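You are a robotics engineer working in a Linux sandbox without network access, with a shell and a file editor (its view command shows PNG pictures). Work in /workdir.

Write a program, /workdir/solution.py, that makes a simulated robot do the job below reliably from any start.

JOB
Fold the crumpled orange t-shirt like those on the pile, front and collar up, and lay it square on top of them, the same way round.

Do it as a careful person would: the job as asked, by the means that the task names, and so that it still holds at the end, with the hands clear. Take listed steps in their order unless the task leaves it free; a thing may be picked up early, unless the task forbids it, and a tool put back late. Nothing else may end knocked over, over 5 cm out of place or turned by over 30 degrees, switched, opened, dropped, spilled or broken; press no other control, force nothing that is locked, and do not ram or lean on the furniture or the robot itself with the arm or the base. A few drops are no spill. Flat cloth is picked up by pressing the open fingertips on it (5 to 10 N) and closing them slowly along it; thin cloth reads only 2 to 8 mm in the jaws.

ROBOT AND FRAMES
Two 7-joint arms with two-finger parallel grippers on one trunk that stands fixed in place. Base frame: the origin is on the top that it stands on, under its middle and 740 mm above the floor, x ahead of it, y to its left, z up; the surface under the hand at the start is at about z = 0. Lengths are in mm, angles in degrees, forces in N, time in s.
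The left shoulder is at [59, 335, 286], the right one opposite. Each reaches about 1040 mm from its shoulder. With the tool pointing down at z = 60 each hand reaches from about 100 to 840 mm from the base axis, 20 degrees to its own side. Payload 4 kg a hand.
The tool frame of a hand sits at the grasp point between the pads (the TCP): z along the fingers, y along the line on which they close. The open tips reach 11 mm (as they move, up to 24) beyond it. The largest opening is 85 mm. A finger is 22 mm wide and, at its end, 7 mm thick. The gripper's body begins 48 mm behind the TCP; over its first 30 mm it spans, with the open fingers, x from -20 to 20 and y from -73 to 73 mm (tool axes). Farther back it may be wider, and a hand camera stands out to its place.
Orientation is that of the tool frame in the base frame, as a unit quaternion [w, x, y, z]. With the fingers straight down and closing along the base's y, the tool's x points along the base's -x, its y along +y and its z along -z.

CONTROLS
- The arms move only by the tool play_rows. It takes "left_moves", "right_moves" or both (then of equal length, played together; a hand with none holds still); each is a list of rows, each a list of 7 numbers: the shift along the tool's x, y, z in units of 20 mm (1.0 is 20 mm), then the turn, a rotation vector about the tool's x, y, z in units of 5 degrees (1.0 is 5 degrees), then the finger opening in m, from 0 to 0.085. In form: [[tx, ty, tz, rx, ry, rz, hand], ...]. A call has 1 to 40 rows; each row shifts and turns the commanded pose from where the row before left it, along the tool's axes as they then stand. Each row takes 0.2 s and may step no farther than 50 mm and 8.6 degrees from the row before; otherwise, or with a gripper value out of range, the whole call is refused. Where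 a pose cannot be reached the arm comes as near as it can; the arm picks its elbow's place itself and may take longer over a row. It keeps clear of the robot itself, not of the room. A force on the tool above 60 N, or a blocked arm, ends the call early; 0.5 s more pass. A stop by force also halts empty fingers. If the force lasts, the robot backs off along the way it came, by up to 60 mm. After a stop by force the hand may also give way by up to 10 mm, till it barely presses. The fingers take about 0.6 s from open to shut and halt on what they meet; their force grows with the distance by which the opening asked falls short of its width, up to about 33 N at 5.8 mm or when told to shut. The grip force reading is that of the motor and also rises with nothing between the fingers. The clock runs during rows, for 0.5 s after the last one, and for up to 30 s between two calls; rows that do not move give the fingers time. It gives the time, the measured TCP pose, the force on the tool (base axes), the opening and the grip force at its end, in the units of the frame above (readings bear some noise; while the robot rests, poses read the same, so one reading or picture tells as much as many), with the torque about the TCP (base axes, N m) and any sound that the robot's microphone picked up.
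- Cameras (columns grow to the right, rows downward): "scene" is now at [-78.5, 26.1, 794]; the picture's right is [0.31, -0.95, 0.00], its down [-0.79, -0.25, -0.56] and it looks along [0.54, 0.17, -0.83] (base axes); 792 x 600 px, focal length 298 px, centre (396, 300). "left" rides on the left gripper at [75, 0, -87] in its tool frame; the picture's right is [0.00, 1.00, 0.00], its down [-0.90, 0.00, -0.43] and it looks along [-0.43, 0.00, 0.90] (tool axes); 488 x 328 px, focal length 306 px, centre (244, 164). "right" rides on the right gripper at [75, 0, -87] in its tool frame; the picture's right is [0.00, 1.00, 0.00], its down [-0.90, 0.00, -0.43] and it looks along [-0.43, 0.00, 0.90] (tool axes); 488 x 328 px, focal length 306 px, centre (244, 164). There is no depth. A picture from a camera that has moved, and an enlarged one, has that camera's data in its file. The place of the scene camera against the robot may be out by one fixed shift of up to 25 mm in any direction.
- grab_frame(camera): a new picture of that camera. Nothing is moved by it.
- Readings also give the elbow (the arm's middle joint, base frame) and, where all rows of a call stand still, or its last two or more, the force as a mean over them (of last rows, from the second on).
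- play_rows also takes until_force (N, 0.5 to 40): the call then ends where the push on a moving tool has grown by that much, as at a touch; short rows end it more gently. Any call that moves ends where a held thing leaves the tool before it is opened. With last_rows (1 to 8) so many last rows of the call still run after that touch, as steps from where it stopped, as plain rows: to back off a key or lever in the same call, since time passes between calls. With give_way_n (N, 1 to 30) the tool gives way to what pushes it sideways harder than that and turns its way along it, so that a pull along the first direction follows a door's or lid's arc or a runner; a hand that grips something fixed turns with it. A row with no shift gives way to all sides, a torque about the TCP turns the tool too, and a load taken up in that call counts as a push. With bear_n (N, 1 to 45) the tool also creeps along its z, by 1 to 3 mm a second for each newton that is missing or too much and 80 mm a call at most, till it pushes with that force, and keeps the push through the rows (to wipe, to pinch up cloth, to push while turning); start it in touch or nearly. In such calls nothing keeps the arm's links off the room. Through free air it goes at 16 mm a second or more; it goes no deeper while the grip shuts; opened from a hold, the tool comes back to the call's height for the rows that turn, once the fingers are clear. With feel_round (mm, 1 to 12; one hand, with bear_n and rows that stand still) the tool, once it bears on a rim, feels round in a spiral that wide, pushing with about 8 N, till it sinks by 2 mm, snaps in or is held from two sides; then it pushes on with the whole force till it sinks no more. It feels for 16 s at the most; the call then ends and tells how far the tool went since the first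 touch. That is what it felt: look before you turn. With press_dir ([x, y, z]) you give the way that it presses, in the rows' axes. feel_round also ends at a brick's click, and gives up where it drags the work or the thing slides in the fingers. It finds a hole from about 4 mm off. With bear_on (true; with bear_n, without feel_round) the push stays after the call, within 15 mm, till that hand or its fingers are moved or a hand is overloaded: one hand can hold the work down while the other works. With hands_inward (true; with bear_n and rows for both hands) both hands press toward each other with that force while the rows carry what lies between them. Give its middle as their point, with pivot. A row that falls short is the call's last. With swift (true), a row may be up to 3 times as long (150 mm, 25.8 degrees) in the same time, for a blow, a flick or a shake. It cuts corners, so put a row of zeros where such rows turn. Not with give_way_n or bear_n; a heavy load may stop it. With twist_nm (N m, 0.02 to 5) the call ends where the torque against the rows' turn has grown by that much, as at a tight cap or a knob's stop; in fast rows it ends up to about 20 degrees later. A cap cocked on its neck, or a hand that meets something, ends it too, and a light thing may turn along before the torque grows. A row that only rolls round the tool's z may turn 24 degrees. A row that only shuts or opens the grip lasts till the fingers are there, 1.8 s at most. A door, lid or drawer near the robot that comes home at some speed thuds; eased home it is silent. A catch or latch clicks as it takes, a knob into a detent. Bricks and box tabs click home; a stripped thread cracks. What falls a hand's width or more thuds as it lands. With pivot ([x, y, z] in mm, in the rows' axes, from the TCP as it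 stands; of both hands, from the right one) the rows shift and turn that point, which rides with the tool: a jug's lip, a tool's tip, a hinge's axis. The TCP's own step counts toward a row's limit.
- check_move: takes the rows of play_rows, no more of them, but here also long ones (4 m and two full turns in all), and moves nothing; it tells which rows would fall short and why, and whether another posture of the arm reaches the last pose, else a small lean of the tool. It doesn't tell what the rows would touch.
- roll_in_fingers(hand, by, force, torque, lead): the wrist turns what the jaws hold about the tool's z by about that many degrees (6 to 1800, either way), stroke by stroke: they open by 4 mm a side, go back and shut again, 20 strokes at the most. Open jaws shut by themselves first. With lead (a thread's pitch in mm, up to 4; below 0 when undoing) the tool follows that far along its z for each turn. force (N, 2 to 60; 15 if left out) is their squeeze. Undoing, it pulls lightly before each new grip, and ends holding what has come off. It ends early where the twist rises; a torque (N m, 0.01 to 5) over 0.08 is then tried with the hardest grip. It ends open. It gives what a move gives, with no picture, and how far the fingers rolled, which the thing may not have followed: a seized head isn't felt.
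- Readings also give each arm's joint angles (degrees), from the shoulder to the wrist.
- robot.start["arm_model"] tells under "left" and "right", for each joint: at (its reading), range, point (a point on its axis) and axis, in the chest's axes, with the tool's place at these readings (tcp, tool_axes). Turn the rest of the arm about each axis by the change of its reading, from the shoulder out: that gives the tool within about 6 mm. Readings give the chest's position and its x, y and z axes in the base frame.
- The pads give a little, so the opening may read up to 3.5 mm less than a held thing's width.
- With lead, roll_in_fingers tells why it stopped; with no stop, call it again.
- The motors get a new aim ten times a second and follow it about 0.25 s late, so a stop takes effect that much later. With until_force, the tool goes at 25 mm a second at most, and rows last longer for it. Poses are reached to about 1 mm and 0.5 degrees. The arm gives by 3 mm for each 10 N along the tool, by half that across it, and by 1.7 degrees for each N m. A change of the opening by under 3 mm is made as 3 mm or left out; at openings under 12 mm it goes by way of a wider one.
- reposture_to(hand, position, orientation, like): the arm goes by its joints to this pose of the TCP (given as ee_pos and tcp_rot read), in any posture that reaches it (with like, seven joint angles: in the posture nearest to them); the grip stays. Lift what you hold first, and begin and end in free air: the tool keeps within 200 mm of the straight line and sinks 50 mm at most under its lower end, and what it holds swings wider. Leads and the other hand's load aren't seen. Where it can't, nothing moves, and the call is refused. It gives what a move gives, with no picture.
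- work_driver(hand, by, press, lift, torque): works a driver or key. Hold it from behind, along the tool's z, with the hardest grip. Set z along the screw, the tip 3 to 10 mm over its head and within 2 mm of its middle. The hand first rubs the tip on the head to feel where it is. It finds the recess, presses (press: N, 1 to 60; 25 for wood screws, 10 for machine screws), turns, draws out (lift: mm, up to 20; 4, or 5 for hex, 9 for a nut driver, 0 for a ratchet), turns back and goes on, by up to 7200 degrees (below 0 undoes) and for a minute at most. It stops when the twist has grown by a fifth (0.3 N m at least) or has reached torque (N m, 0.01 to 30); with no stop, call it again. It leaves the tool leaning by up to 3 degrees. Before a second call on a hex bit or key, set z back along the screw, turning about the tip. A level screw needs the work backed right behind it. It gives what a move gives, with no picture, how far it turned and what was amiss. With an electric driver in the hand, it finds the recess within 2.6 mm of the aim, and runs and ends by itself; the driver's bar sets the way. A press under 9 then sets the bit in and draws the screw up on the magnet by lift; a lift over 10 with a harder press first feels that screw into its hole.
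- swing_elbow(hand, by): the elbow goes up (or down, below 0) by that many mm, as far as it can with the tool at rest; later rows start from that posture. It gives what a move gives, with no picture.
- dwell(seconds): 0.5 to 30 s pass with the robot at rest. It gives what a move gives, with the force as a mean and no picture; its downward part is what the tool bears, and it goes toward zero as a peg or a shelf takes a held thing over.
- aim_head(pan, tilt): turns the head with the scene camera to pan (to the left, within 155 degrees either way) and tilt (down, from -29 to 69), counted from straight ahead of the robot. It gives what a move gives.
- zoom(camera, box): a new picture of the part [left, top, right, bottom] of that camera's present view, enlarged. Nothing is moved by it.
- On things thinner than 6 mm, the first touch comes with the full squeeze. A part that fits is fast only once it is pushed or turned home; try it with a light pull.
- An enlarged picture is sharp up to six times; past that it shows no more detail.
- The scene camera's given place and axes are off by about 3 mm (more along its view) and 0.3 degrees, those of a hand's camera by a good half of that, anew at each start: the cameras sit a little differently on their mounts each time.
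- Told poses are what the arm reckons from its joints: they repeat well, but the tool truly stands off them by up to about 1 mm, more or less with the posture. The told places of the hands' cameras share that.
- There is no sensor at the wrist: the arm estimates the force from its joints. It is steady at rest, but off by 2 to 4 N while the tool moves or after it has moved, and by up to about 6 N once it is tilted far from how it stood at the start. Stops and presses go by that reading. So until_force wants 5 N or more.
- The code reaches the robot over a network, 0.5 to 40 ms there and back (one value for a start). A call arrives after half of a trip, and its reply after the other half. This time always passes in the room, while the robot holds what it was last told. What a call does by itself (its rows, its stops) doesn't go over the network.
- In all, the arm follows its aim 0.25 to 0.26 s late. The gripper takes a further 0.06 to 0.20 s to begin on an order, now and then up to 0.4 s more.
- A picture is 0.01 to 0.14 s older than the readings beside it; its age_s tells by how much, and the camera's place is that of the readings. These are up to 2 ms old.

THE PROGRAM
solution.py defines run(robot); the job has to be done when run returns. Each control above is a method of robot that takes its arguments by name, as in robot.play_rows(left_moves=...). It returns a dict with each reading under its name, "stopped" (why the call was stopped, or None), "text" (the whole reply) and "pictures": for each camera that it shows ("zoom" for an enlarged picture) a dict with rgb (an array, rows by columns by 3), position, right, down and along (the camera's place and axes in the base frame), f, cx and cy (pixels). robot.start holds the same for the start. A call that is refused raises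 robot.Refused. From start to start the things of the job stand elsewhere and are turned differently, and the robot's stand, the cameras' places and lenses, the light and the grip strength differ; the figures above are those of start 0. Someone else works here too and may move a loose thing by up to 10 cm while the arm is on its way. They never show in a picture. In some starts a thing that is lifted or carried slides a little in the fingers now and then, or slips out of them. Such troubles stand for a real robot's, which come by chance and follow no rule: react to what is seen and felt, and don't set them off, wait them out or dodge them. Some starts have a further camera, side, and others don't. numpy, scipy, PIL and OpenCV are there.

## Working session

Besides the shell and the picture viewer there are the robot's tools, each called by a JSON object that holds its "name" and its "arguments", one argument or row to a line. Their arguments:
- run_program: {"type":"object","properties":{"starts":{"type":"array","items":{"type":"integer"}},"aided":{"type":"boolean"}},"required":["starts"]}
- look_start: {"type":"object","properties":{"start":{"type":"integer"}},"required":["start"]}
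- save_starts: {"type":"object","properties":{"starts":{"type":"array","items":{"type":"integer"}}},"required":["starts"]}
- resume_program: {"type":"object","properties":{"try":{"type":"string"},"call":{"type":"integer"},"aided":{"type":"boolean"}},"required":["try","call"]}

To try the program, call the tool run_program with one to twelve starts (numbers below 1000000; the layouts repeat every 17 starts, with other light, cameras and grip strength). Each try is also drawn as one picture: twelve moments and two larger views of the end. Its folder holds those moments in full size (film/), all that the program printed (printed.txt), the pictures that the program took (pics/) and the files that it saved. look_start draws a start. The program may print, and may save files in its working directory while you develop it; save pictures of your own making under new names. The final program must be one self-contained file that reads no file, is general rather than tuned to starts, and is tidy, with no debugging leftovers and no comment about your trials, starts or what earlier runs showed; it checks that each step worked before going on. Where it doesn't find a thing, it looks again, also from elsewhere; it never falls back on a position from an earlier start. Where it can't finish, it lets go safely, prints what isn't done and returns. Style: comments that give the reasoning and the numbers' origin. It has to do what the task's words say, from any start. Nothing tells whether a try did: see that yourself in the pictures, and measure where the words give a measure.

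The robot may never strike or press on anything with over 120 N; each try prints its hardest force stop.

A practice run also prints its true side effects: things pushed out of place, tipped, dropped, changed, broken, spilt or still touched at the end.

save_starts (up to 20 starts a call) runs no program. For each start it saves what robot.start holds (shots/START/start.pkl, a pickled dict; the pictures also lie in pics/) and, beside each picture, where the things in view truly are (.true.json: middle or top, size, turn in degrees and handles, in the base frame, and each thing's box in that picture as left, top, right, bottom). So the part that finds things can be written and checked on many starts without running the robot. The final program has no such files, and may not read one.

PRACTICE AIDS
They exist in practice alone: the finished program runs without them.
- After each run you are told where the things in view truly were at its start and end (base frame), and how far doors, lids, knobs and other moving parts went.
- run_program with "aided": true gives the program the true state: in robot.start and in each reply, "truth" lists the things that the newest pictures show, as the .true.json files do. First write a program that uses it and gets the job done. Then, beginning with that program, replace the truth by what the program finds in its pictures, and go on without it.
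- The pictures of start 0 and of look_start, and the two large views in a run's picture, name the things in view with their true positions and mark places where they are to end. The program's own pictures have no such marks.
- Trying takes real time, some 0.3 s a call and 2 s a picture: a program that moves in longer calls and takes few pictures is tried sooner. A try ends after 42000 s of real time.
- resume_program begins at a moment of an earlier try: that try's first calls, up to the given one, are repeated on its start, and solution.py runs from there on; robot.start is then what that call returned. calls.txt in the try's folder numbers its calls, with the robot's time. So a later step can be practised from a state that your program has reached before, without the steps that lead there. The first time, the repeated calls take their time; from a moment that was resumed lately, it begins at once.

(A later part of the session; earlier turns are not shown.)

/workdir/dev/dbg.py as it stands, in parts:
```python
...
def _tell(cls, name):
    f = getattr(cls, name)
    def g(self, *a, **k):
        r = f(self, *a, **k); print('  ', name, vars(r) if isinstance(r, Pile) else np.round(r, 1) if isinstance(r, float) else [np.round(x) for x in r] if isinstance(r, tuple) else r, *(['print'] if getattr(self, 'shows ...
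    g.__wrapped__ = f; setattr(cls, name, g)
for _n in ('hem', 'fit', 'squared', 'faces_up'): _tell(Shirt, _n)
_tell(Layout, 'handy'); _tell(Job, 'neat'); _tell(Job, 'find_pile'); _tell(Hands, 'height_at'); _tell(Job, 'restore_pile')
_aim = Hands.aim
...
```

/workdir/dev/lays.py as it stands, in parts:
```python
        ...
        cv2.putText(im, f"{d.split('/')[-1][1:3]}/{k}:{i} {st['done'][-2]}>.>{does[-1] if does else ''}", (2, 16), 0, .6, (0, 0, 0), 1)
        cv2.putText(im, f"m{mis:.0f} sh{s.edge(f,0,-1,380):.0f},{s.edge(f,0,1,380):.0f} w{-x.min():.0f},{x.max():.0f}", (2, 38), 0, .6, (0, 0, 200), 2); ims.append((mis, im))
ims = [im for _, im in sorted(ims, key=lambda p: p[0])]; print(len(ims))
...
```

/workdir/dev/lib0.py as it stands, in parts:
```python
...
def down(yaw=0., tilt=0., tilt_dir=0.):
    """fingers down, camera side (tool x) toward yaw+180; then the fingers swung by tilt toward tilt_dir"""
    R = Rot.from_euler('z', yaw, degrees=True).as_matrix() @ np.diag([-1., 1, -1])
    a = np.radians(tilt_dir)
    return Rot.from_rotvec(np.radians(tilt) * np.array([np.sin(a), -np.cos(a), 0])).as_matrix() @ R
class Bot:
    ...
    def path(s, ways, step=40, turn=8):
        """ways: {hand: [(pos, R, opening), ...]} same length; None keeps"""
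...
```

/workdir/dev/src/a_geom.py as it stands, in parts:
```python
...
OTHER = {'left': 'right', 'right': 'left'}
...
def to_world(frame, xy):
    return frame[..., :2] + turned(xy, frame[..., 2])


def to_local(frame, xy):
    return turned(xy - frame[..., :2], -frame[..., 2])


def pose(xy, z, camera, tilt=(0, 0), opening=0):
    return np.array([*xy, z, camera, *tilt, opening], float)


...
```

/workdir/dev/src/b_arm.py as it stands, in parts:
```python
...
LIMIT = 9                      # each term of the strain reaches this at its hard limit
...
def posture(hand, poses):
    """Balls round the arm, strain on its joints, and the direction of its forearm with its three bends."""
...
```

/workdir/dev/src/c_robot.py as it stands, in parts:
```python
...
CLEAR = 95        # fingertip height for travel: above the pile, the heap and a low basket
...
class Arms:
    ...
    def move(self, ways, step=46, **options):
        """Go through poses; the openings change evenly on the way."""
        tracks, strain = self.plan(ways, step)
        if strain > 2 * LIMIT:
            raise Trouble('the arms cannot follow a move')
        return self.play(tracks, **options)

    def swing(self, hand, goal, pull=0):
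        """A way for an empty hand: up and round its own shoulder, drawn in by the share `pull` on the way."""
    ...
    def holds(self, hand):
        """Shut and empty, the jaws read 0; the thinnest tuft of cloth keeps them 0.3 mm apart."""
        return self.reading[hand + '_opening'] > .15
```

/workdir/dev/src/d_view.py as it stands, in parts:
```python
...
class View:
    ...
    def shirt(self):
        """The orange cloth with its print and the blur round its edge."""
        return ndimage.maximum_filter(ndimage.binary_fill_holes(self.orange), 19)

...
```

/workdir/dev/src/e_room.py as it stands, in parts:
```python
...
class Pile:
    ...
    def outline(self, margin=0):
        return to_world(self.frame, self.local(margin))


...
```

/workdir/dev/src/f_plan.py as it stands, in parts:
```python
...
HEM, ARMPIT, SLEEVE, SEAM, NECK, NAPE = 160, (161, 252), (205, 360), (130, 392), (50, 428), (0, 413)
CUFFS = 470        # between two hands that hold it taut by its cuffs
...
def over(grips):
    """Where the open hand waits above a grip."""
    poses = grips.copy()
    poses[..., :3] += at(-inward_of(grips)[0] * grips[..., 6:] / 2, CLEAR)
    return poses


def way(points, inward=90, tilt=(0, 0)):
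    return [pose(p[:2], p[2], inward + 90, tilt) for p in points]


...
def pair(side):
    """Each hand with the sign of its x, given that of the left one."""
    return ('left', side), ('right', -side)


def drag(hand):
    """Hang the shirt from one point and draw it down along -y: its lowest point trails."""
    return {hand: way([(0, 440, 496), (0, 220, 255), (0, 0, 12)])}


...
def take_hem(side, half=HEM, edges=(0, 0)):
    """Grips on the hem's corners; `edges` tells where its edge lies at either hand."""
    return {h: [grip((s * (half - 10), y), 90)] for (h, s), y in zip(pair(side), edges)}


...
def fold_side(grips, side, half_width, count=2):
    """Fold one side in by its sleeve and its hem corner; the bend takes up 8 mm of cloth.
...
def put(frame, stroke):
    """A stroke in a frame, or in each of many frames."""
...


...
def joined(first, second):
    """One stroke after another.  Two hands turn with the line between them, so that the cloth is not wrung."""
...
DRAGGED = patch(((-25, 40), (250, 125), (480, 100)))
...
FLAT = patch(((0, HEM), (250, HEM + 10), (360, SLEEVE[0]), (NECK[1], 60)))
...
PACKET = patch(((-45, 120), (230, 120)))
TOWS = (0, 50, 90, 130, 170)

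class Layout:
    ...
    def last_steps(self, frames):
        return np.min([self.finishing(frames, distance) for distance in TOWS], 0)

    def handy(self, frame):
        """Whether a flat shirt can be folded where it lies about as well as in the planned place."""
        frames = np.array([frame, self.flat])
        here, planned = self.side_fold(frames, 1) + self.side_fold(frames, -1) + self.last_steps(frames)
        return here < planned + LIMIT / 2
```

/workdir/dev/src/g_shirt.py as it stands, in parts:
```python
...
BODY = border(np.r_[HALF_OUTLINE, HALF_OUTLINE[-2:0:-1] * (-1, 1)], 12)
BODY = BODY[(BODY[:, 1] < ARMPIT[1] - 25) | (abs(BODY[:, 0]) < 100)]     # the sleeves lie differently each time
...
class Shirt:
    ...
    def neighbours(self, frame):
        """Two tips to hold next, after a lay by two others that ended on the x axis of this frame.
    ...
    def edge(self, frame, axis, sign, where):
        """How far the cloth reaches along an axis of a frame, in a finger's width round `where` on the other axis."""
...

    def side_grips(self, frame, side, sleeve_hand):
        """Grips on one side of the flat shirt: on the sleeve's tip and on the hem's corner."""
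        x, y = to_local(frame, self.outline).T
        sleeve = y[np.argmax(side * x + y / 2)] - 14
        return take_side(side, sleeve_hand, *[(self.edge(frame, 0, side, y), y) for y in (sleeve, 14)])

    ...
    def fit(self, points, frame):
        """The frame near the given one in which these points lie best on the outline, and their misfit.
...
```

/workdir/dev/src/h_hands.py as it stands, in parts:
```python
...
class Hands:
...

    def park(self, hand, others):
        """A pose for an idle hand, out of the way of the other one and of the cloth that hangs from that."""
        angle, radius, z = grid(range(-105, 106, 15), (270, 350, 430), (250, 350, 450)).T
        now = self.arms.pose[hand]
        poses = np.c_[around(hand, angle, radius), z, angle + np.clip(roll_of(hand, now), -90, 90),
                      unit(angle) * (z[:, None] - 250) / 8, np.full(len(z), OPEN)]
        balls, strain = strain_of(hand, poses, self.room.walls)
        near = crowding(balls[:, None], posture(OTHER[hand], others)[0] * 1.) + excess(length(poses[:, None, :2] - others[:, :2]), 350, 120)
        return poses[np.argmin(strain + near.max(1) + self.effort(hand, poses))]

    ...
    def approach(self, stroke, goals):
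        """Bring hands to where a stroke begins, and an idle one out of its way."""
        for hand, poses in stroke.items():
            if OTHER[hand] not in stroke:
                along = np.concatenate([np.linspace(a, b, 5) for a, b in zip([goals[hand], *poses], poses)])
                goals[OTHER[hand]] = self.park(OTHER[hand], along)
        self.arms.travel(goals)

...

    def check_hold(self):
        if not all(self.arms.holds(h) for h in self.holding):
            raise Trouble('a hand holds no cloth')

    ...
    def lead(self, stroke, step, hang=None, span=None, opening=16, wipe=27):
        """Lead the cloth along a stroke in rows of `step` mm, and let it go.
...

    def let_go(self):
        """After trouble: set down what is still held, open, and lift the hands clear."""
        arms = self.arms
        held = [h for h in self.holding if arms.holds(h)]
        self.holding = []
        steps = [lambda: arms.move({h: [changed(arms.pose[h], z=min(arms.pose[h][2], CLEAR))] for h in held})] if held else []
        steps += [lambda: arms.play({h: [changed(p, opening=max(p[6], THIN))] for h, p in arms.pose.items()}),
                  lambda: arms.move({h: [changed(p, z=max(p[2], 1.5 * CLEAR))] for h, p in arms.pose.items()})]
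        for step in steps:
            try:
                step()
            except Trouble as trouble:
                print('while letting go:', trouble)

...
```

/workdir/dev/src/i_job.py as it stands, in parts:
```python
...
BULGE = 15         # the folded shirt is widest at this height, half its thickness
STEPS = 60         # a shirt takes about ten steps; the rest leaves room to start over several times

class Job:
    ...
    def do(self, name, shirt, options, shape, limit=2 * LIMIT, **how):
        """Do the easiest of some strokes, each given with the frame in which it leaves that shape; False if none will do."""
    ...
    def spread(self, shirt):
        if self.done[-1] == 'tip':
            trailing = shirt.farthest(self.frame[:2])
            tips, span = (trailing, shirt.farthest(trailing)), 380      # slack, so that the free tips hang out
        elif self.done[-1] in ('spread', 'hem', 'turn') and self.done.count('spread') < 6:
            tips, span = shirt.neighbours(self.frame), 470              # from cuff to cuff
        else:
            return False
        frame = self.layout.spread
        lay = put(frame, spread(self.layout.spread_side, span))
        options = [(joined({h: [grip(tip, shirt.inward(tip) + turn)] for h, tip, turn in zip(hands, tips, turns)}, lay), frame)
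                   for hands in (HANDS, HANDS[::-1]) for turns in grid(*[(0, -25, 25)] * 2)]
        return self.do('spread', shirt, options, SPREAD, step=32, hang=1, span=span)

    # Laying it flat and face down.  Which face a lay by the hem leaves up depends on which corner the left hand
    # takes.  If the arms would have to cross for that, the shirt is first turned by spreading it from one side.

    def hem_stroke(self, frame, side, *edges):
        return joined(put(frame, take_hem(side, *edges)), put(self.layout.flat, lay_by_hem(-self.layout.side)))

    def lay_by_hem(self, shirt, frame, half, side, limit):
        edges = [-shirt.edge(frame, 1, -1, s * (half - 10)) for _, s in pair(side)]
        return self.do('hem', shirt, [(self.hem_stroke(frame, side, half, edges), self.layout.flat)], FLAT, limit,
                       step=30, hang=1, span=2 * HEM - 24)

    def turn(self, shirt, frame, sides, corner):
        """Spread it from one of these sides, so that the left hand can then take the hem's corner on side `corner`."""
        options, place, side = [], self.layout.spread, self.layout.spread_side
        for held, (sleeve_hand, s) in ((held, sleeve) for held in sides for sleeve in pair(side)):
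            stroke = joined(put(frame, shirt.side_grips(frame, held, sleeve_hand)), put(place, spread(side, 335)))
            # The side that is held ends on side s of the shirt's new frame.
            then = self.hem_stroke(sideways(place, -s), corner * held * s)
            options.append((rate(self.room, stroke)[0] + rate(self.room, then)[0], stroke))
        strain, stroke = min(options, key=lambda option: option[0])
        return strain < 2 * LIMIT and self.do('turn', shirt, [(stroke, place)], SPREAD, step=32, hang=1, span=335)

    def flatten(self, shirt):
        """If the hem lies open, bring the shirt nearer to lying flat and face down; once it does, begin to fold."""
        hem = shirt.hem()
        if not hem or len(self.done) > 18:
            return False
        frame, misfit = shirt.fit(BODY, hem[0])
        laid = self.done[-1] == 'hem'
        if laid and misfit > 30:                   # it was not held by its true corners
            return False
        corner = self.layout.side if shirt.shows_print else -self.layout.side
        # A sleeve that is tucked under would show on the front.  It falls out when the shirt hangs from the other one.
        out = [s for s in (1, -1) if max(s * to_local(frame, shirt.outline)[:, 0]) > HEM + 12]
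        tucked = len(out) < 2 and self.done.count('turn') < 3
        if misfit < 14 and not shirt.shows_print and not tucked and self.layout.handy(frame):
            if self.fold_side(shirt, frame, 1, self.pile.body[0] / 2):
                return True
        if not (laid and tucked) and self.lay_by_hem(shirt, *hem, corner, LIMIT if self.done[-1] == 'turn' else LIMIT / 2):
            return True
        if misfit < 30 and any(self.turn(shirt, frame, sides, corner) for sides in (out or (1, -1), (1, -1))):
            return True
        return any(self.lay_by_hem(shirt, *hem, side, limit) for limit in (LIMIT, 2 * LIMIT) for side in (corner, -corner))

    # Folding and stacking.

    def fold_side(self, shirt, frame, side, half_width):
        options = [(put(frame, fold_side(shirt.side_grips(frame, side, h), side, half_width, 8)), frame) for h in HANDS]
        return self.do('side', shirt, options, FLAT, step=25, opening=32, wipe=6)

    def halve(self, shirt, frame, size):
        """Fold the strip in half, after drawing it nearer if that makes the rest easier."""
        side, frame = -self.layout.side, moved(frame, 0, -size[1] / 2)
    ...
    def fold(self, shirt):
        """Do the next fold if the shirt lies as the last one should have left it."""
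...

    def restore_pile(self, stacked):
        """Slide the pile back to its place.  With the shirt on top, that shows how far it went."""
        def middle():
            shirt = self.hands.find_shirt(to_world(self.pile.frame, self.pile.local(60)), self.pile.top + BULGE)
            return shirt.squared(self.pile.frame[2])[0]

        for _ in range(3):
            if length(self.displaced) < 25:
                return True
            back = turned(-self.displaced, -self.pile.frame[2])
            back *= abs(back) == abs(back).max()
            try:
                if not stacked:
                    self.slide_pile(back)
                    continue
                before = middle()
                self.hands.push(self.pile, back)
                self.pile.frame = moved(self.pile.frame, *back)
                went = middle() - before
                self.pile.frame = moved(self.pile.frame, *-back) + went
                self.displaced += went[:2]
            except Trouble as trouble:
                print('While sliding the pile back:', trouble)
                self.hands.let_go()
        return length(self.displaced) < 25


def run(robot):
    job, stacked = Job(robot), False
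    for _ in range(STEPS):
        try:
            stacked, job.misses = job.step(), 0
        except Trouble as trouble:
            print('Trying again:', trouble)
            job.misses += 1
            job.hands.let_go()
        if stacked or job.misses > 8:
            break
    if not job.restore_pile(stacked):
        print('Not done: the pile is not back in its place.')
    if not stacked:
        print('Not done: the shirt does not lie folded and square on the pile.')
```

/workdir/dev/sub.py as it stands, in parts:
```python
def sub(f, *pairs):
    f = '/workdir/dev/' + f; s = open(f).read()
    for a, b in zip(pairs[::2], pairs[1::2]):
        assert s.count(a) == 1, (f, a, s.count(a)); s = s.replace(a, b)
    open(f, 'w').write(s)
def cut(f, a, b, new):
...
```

```bash
cd /workdir/dev; cat > /tmp/ed.py <<'EOF'
import sys; sys.path.insert(0, '/workdir/dev')
from sub import *
sub('src/f_plan.py', "TOWS = (0, 50, 90, 130, 170)", "TOWS = (0, *range(40, 221, 15))", "for distance in TOWS], 0)", "for distance in TOWS[::4]], 0)")
sub('src/g_shirt.py', '''    def side_grips(self, frame, side, sleeve_hand):
        """Grips on one side of the flat shirt: on the sleeve's tip and on the hem's corner."""
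        x, y = to_local(frame, self.outline).T
        sleeve = y[np.argmax(side * x + y / 2)] - 14
''', '''    def cuff(self, frame, side):
        """The upper corner of a sleeve of the flat shirt."""
        return self.outline[np.argmax(to_local(frame, self.outline) @ (side, .5))]

    def askew(self, frame):
        """Whether a sleeve is tucked in or the collar is off the middle: the body, a tube, has rolled off its seams."""
        x = to_local(frame, self.outline)[:, 0]
        collar = np.subtract(*[self.edge(frame, 0, side, NAPE[1] - 5) for side in (1, -1)]) / 2
        return min(x.max(), -x.min()) < HEM + 12 or abs(collar) > 17

    def droops(self, frame):
        """Whether a shoulder has a pleat; smooth, it reaches out 165 mm just below its seam."""
        return min(self.edge(frame, 0, side, SEAM[1] - 12) for side in (1, -1)) < 146

    def side_grips(self, frame, side, sleeve_hand):
        """Grips on one side of the flat shirt: on the sleeve's tip and on the hem's corner."""
        sleeve = to_local(frame, self.cuff(frame, side))[1] - 14
''')
sub('src/i_job.py', """        elif self.done[-1] in ('spread', 'hem', 'turn') and self.done.count('spread') < 6:
            tips, span = shirt.neighbours(self.frame), 470              # from cuff to cuff
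""", """        elif self.done[-1] in ('spread', 'hem') and self.done.count('spread') < 6:
            tips, span = shirt.neighbours(self.frame), CUFFS
        elif self.done[-1] == 'askew' and self.done.count('askew') < 3:
            tips, span = [shirt.cuff(self.frame, side) for side in (1, -1)], CUFFS
""", """        frame = self.layout.spread
        lay = put""", """        frame = self.layout.spread
        lay = put""")
cut('src/i_job.py', "    # Laying it flat and face down.", "    # Folding and stacking.", '''    # Laying it flat and face down.  Which face a lay by the hem leaves up depends on which corner the left hand
    # takes.  If the arms would have to cross for that, a second lay turns the shirt over.

    def lay_by_hem(self, shirt, frame, half, side, limit):
        edges = [-shirt.edge(frame, 1, -1, s * (half - 10)) for _, s in pair(side)]
        stroke = joined(put(frame, take_hem(side, half, edges)), put(self.layout.flat, lay_by_hem(-self.layout.side)))
        return self.do('hem', shirt, [(stroke, self.layout.flat)], FLAT, limit, step=30, hang=1, span=2 * HEM - 24)

    def flatten(self, shirt):
        """If the hem lies open, bring the shirt nearer to lying flat and face down; once it does, begin to fold."""
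        hem = shirt.hem()
        if self.done[-1] == 'hem':
            # Held by its true corners, the shirt fits its outline to 4 to 14 mm.  At over 60 it was no hem at all.
            frame, misfit = shirt.fit(BODY, self.frame)
            if misfit > 60:
                return False
            last = self.done[-3:] == ['hem'] * 3
            true = misfit < 17 and not shirt.askew(frame)
            smooth = misfit < 14 if last else misfit < 12 and not shirt.droops(frame)
            if true and smooth and not shirt.shows_print and self.fold_side(shirt, frame, 1, self.pile.body[0] / 2):
                return True
            if last or not true or not hem:
                self.done[-1], self.frame = 'askew', frame
        if not hem or self.done[-1] in ('askew', 'heap'):
            return False
        corner = self.layout.side if shirt.shows_print else -self.layout.side
        return any(self.lay_by_hem(shirt, *hem, side, limit) for limit in (LIMIT, 2 * LIMIT) for side in (corner, -corner))

''')
cut('src/f_plan.py', "\n    def handy(", "", "\n\n")
sub('src/i_job.py', """    def restore_pile(self, stacked):""", '''    def recover(self):
        """After trouble: a shirt that still hangs from one hand is drawn down onto the table; then all is let go."""
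        held = self.hands.held()
        if len(held) == 1 and self.hands.arms.pose[held[0]][2] > CLEAR:
            frame = self.layout.drags[held[0]]
            self.expected = np.r_[self.expected, to_world(frame, DRAGGED)]
            with suppress(Trouble):                # failing that, it is set down where it is
                self.hands.lead_alone(held[0], put(frame, drag(held[0])))
                self.done, self.frame, self.expected = ['heap'], frame, to_world(frame, DRAGGED)
        self.hands.let_go()

    def restore_pile(self, stacked):''', """            job.misses += 1
            job.hands.let_go()""", """            job.misses += 1
            job.recover()""", "STEPS = 60 ", "STEPS = 80 ")
sub('src/h_hands.py', '''    def check_hold(self):
        if not all(self.arms.holds(h) for h in self.holding):
''', '''    def held(self):
        return [h for h in self.holding if self.arms.holds(h)]

    def check_hold(self):
        if self.held() != self.holding:
''', '''    def let_go(self):
        """After trouble: set down what is still held, open, and lift the hands clear."""
        arms = self.arms
        held = [h for h in self.holding if arms.holds(h)]
        self.holding = []
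''', '''    def lead_alone(self, hand, stroke):
        """Lead the cloth along a stroke with the one hand that still holds it; the other makes way."""
        idle, self.holding = OTHER[hand], [hand]
        stroke = joined({hand: [self.arms.pose[hand]]}, stroke)
        self.arms.move({idle: self.arms.swing(idle, self.park(idle, stroke[hand]))})
        self.lead(stroke, 42, hang=1)

    def let_go(self):
        """After trouble: set down what is still held, open, and lift the hands clear."""
        arms, held = self.arms, self.held()
        self.holding = []
''', '''    def park(self, hand, others):
        """A pose for an idle hand, out of the way of the other one and of the cloth that hangs from that."""
''', '''    def park(self, hand, way):
        """A pose for an idle hand, clear of the other one's way and of the cloth that hangs from that."""
        others = np.concatenate(np.linspace(way[:-1], way[1:], 5))
''', '''                along = np.concatenate([np.linspace(a, b, 5) for a, b in zip([goals[hand], *poses], poses)])
                goals[OTHER[hand]] = self.park(OTHER[hand], along)
''', '''                goals[OTHER[hand]] = self.park(OTHER[hand], [goals[hand], *poses])
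''', "posture(OTHER[hand], others)[0] * 1.)", "posture(OTHER[hand], others)[0])")
sub('dbg.py', "_tell(Layout, 'handy'); ", "", "('hem', 'fit', 'squared', 'faces_up')", "('hem', 'fit', 'squared', 'faces_up', 'askew', 'droops')")
EOF
python3 /tmp/ed.py; tail -c 300 src/f_plan.py; sed -i 's/w{-x.min():.0f},{x.max():.0f}"/c{(s.edge(f,0,1,408)-s.edge(f,0,-1,408))\/2:.0f} {s.askew(f)*"A"}{s.droops(f)*"D"}"/' lays.py; sed -i "s/{s.askew(f)\*\"A\"}{s.droops(f)\*\"D\"}/{int(s.askew(f))*'A'}{int(s.droops(f))*'D'}{'' if s.hem() else 'H'}/" lays.py; python3 lays.py "025 023" hem
```

```text
      cost = cost + 2 + least(self.room, put(frames, tow(-self.side, half - 20, distance)), keep=4)
        return cost + self.room.cramp(to_world(towed[..., None, :], STRIP))

    def last_steps(self, frames):
        return np.min([self.finishing(frames, distance) for distance in TOWS[::4]], 0)


58
```

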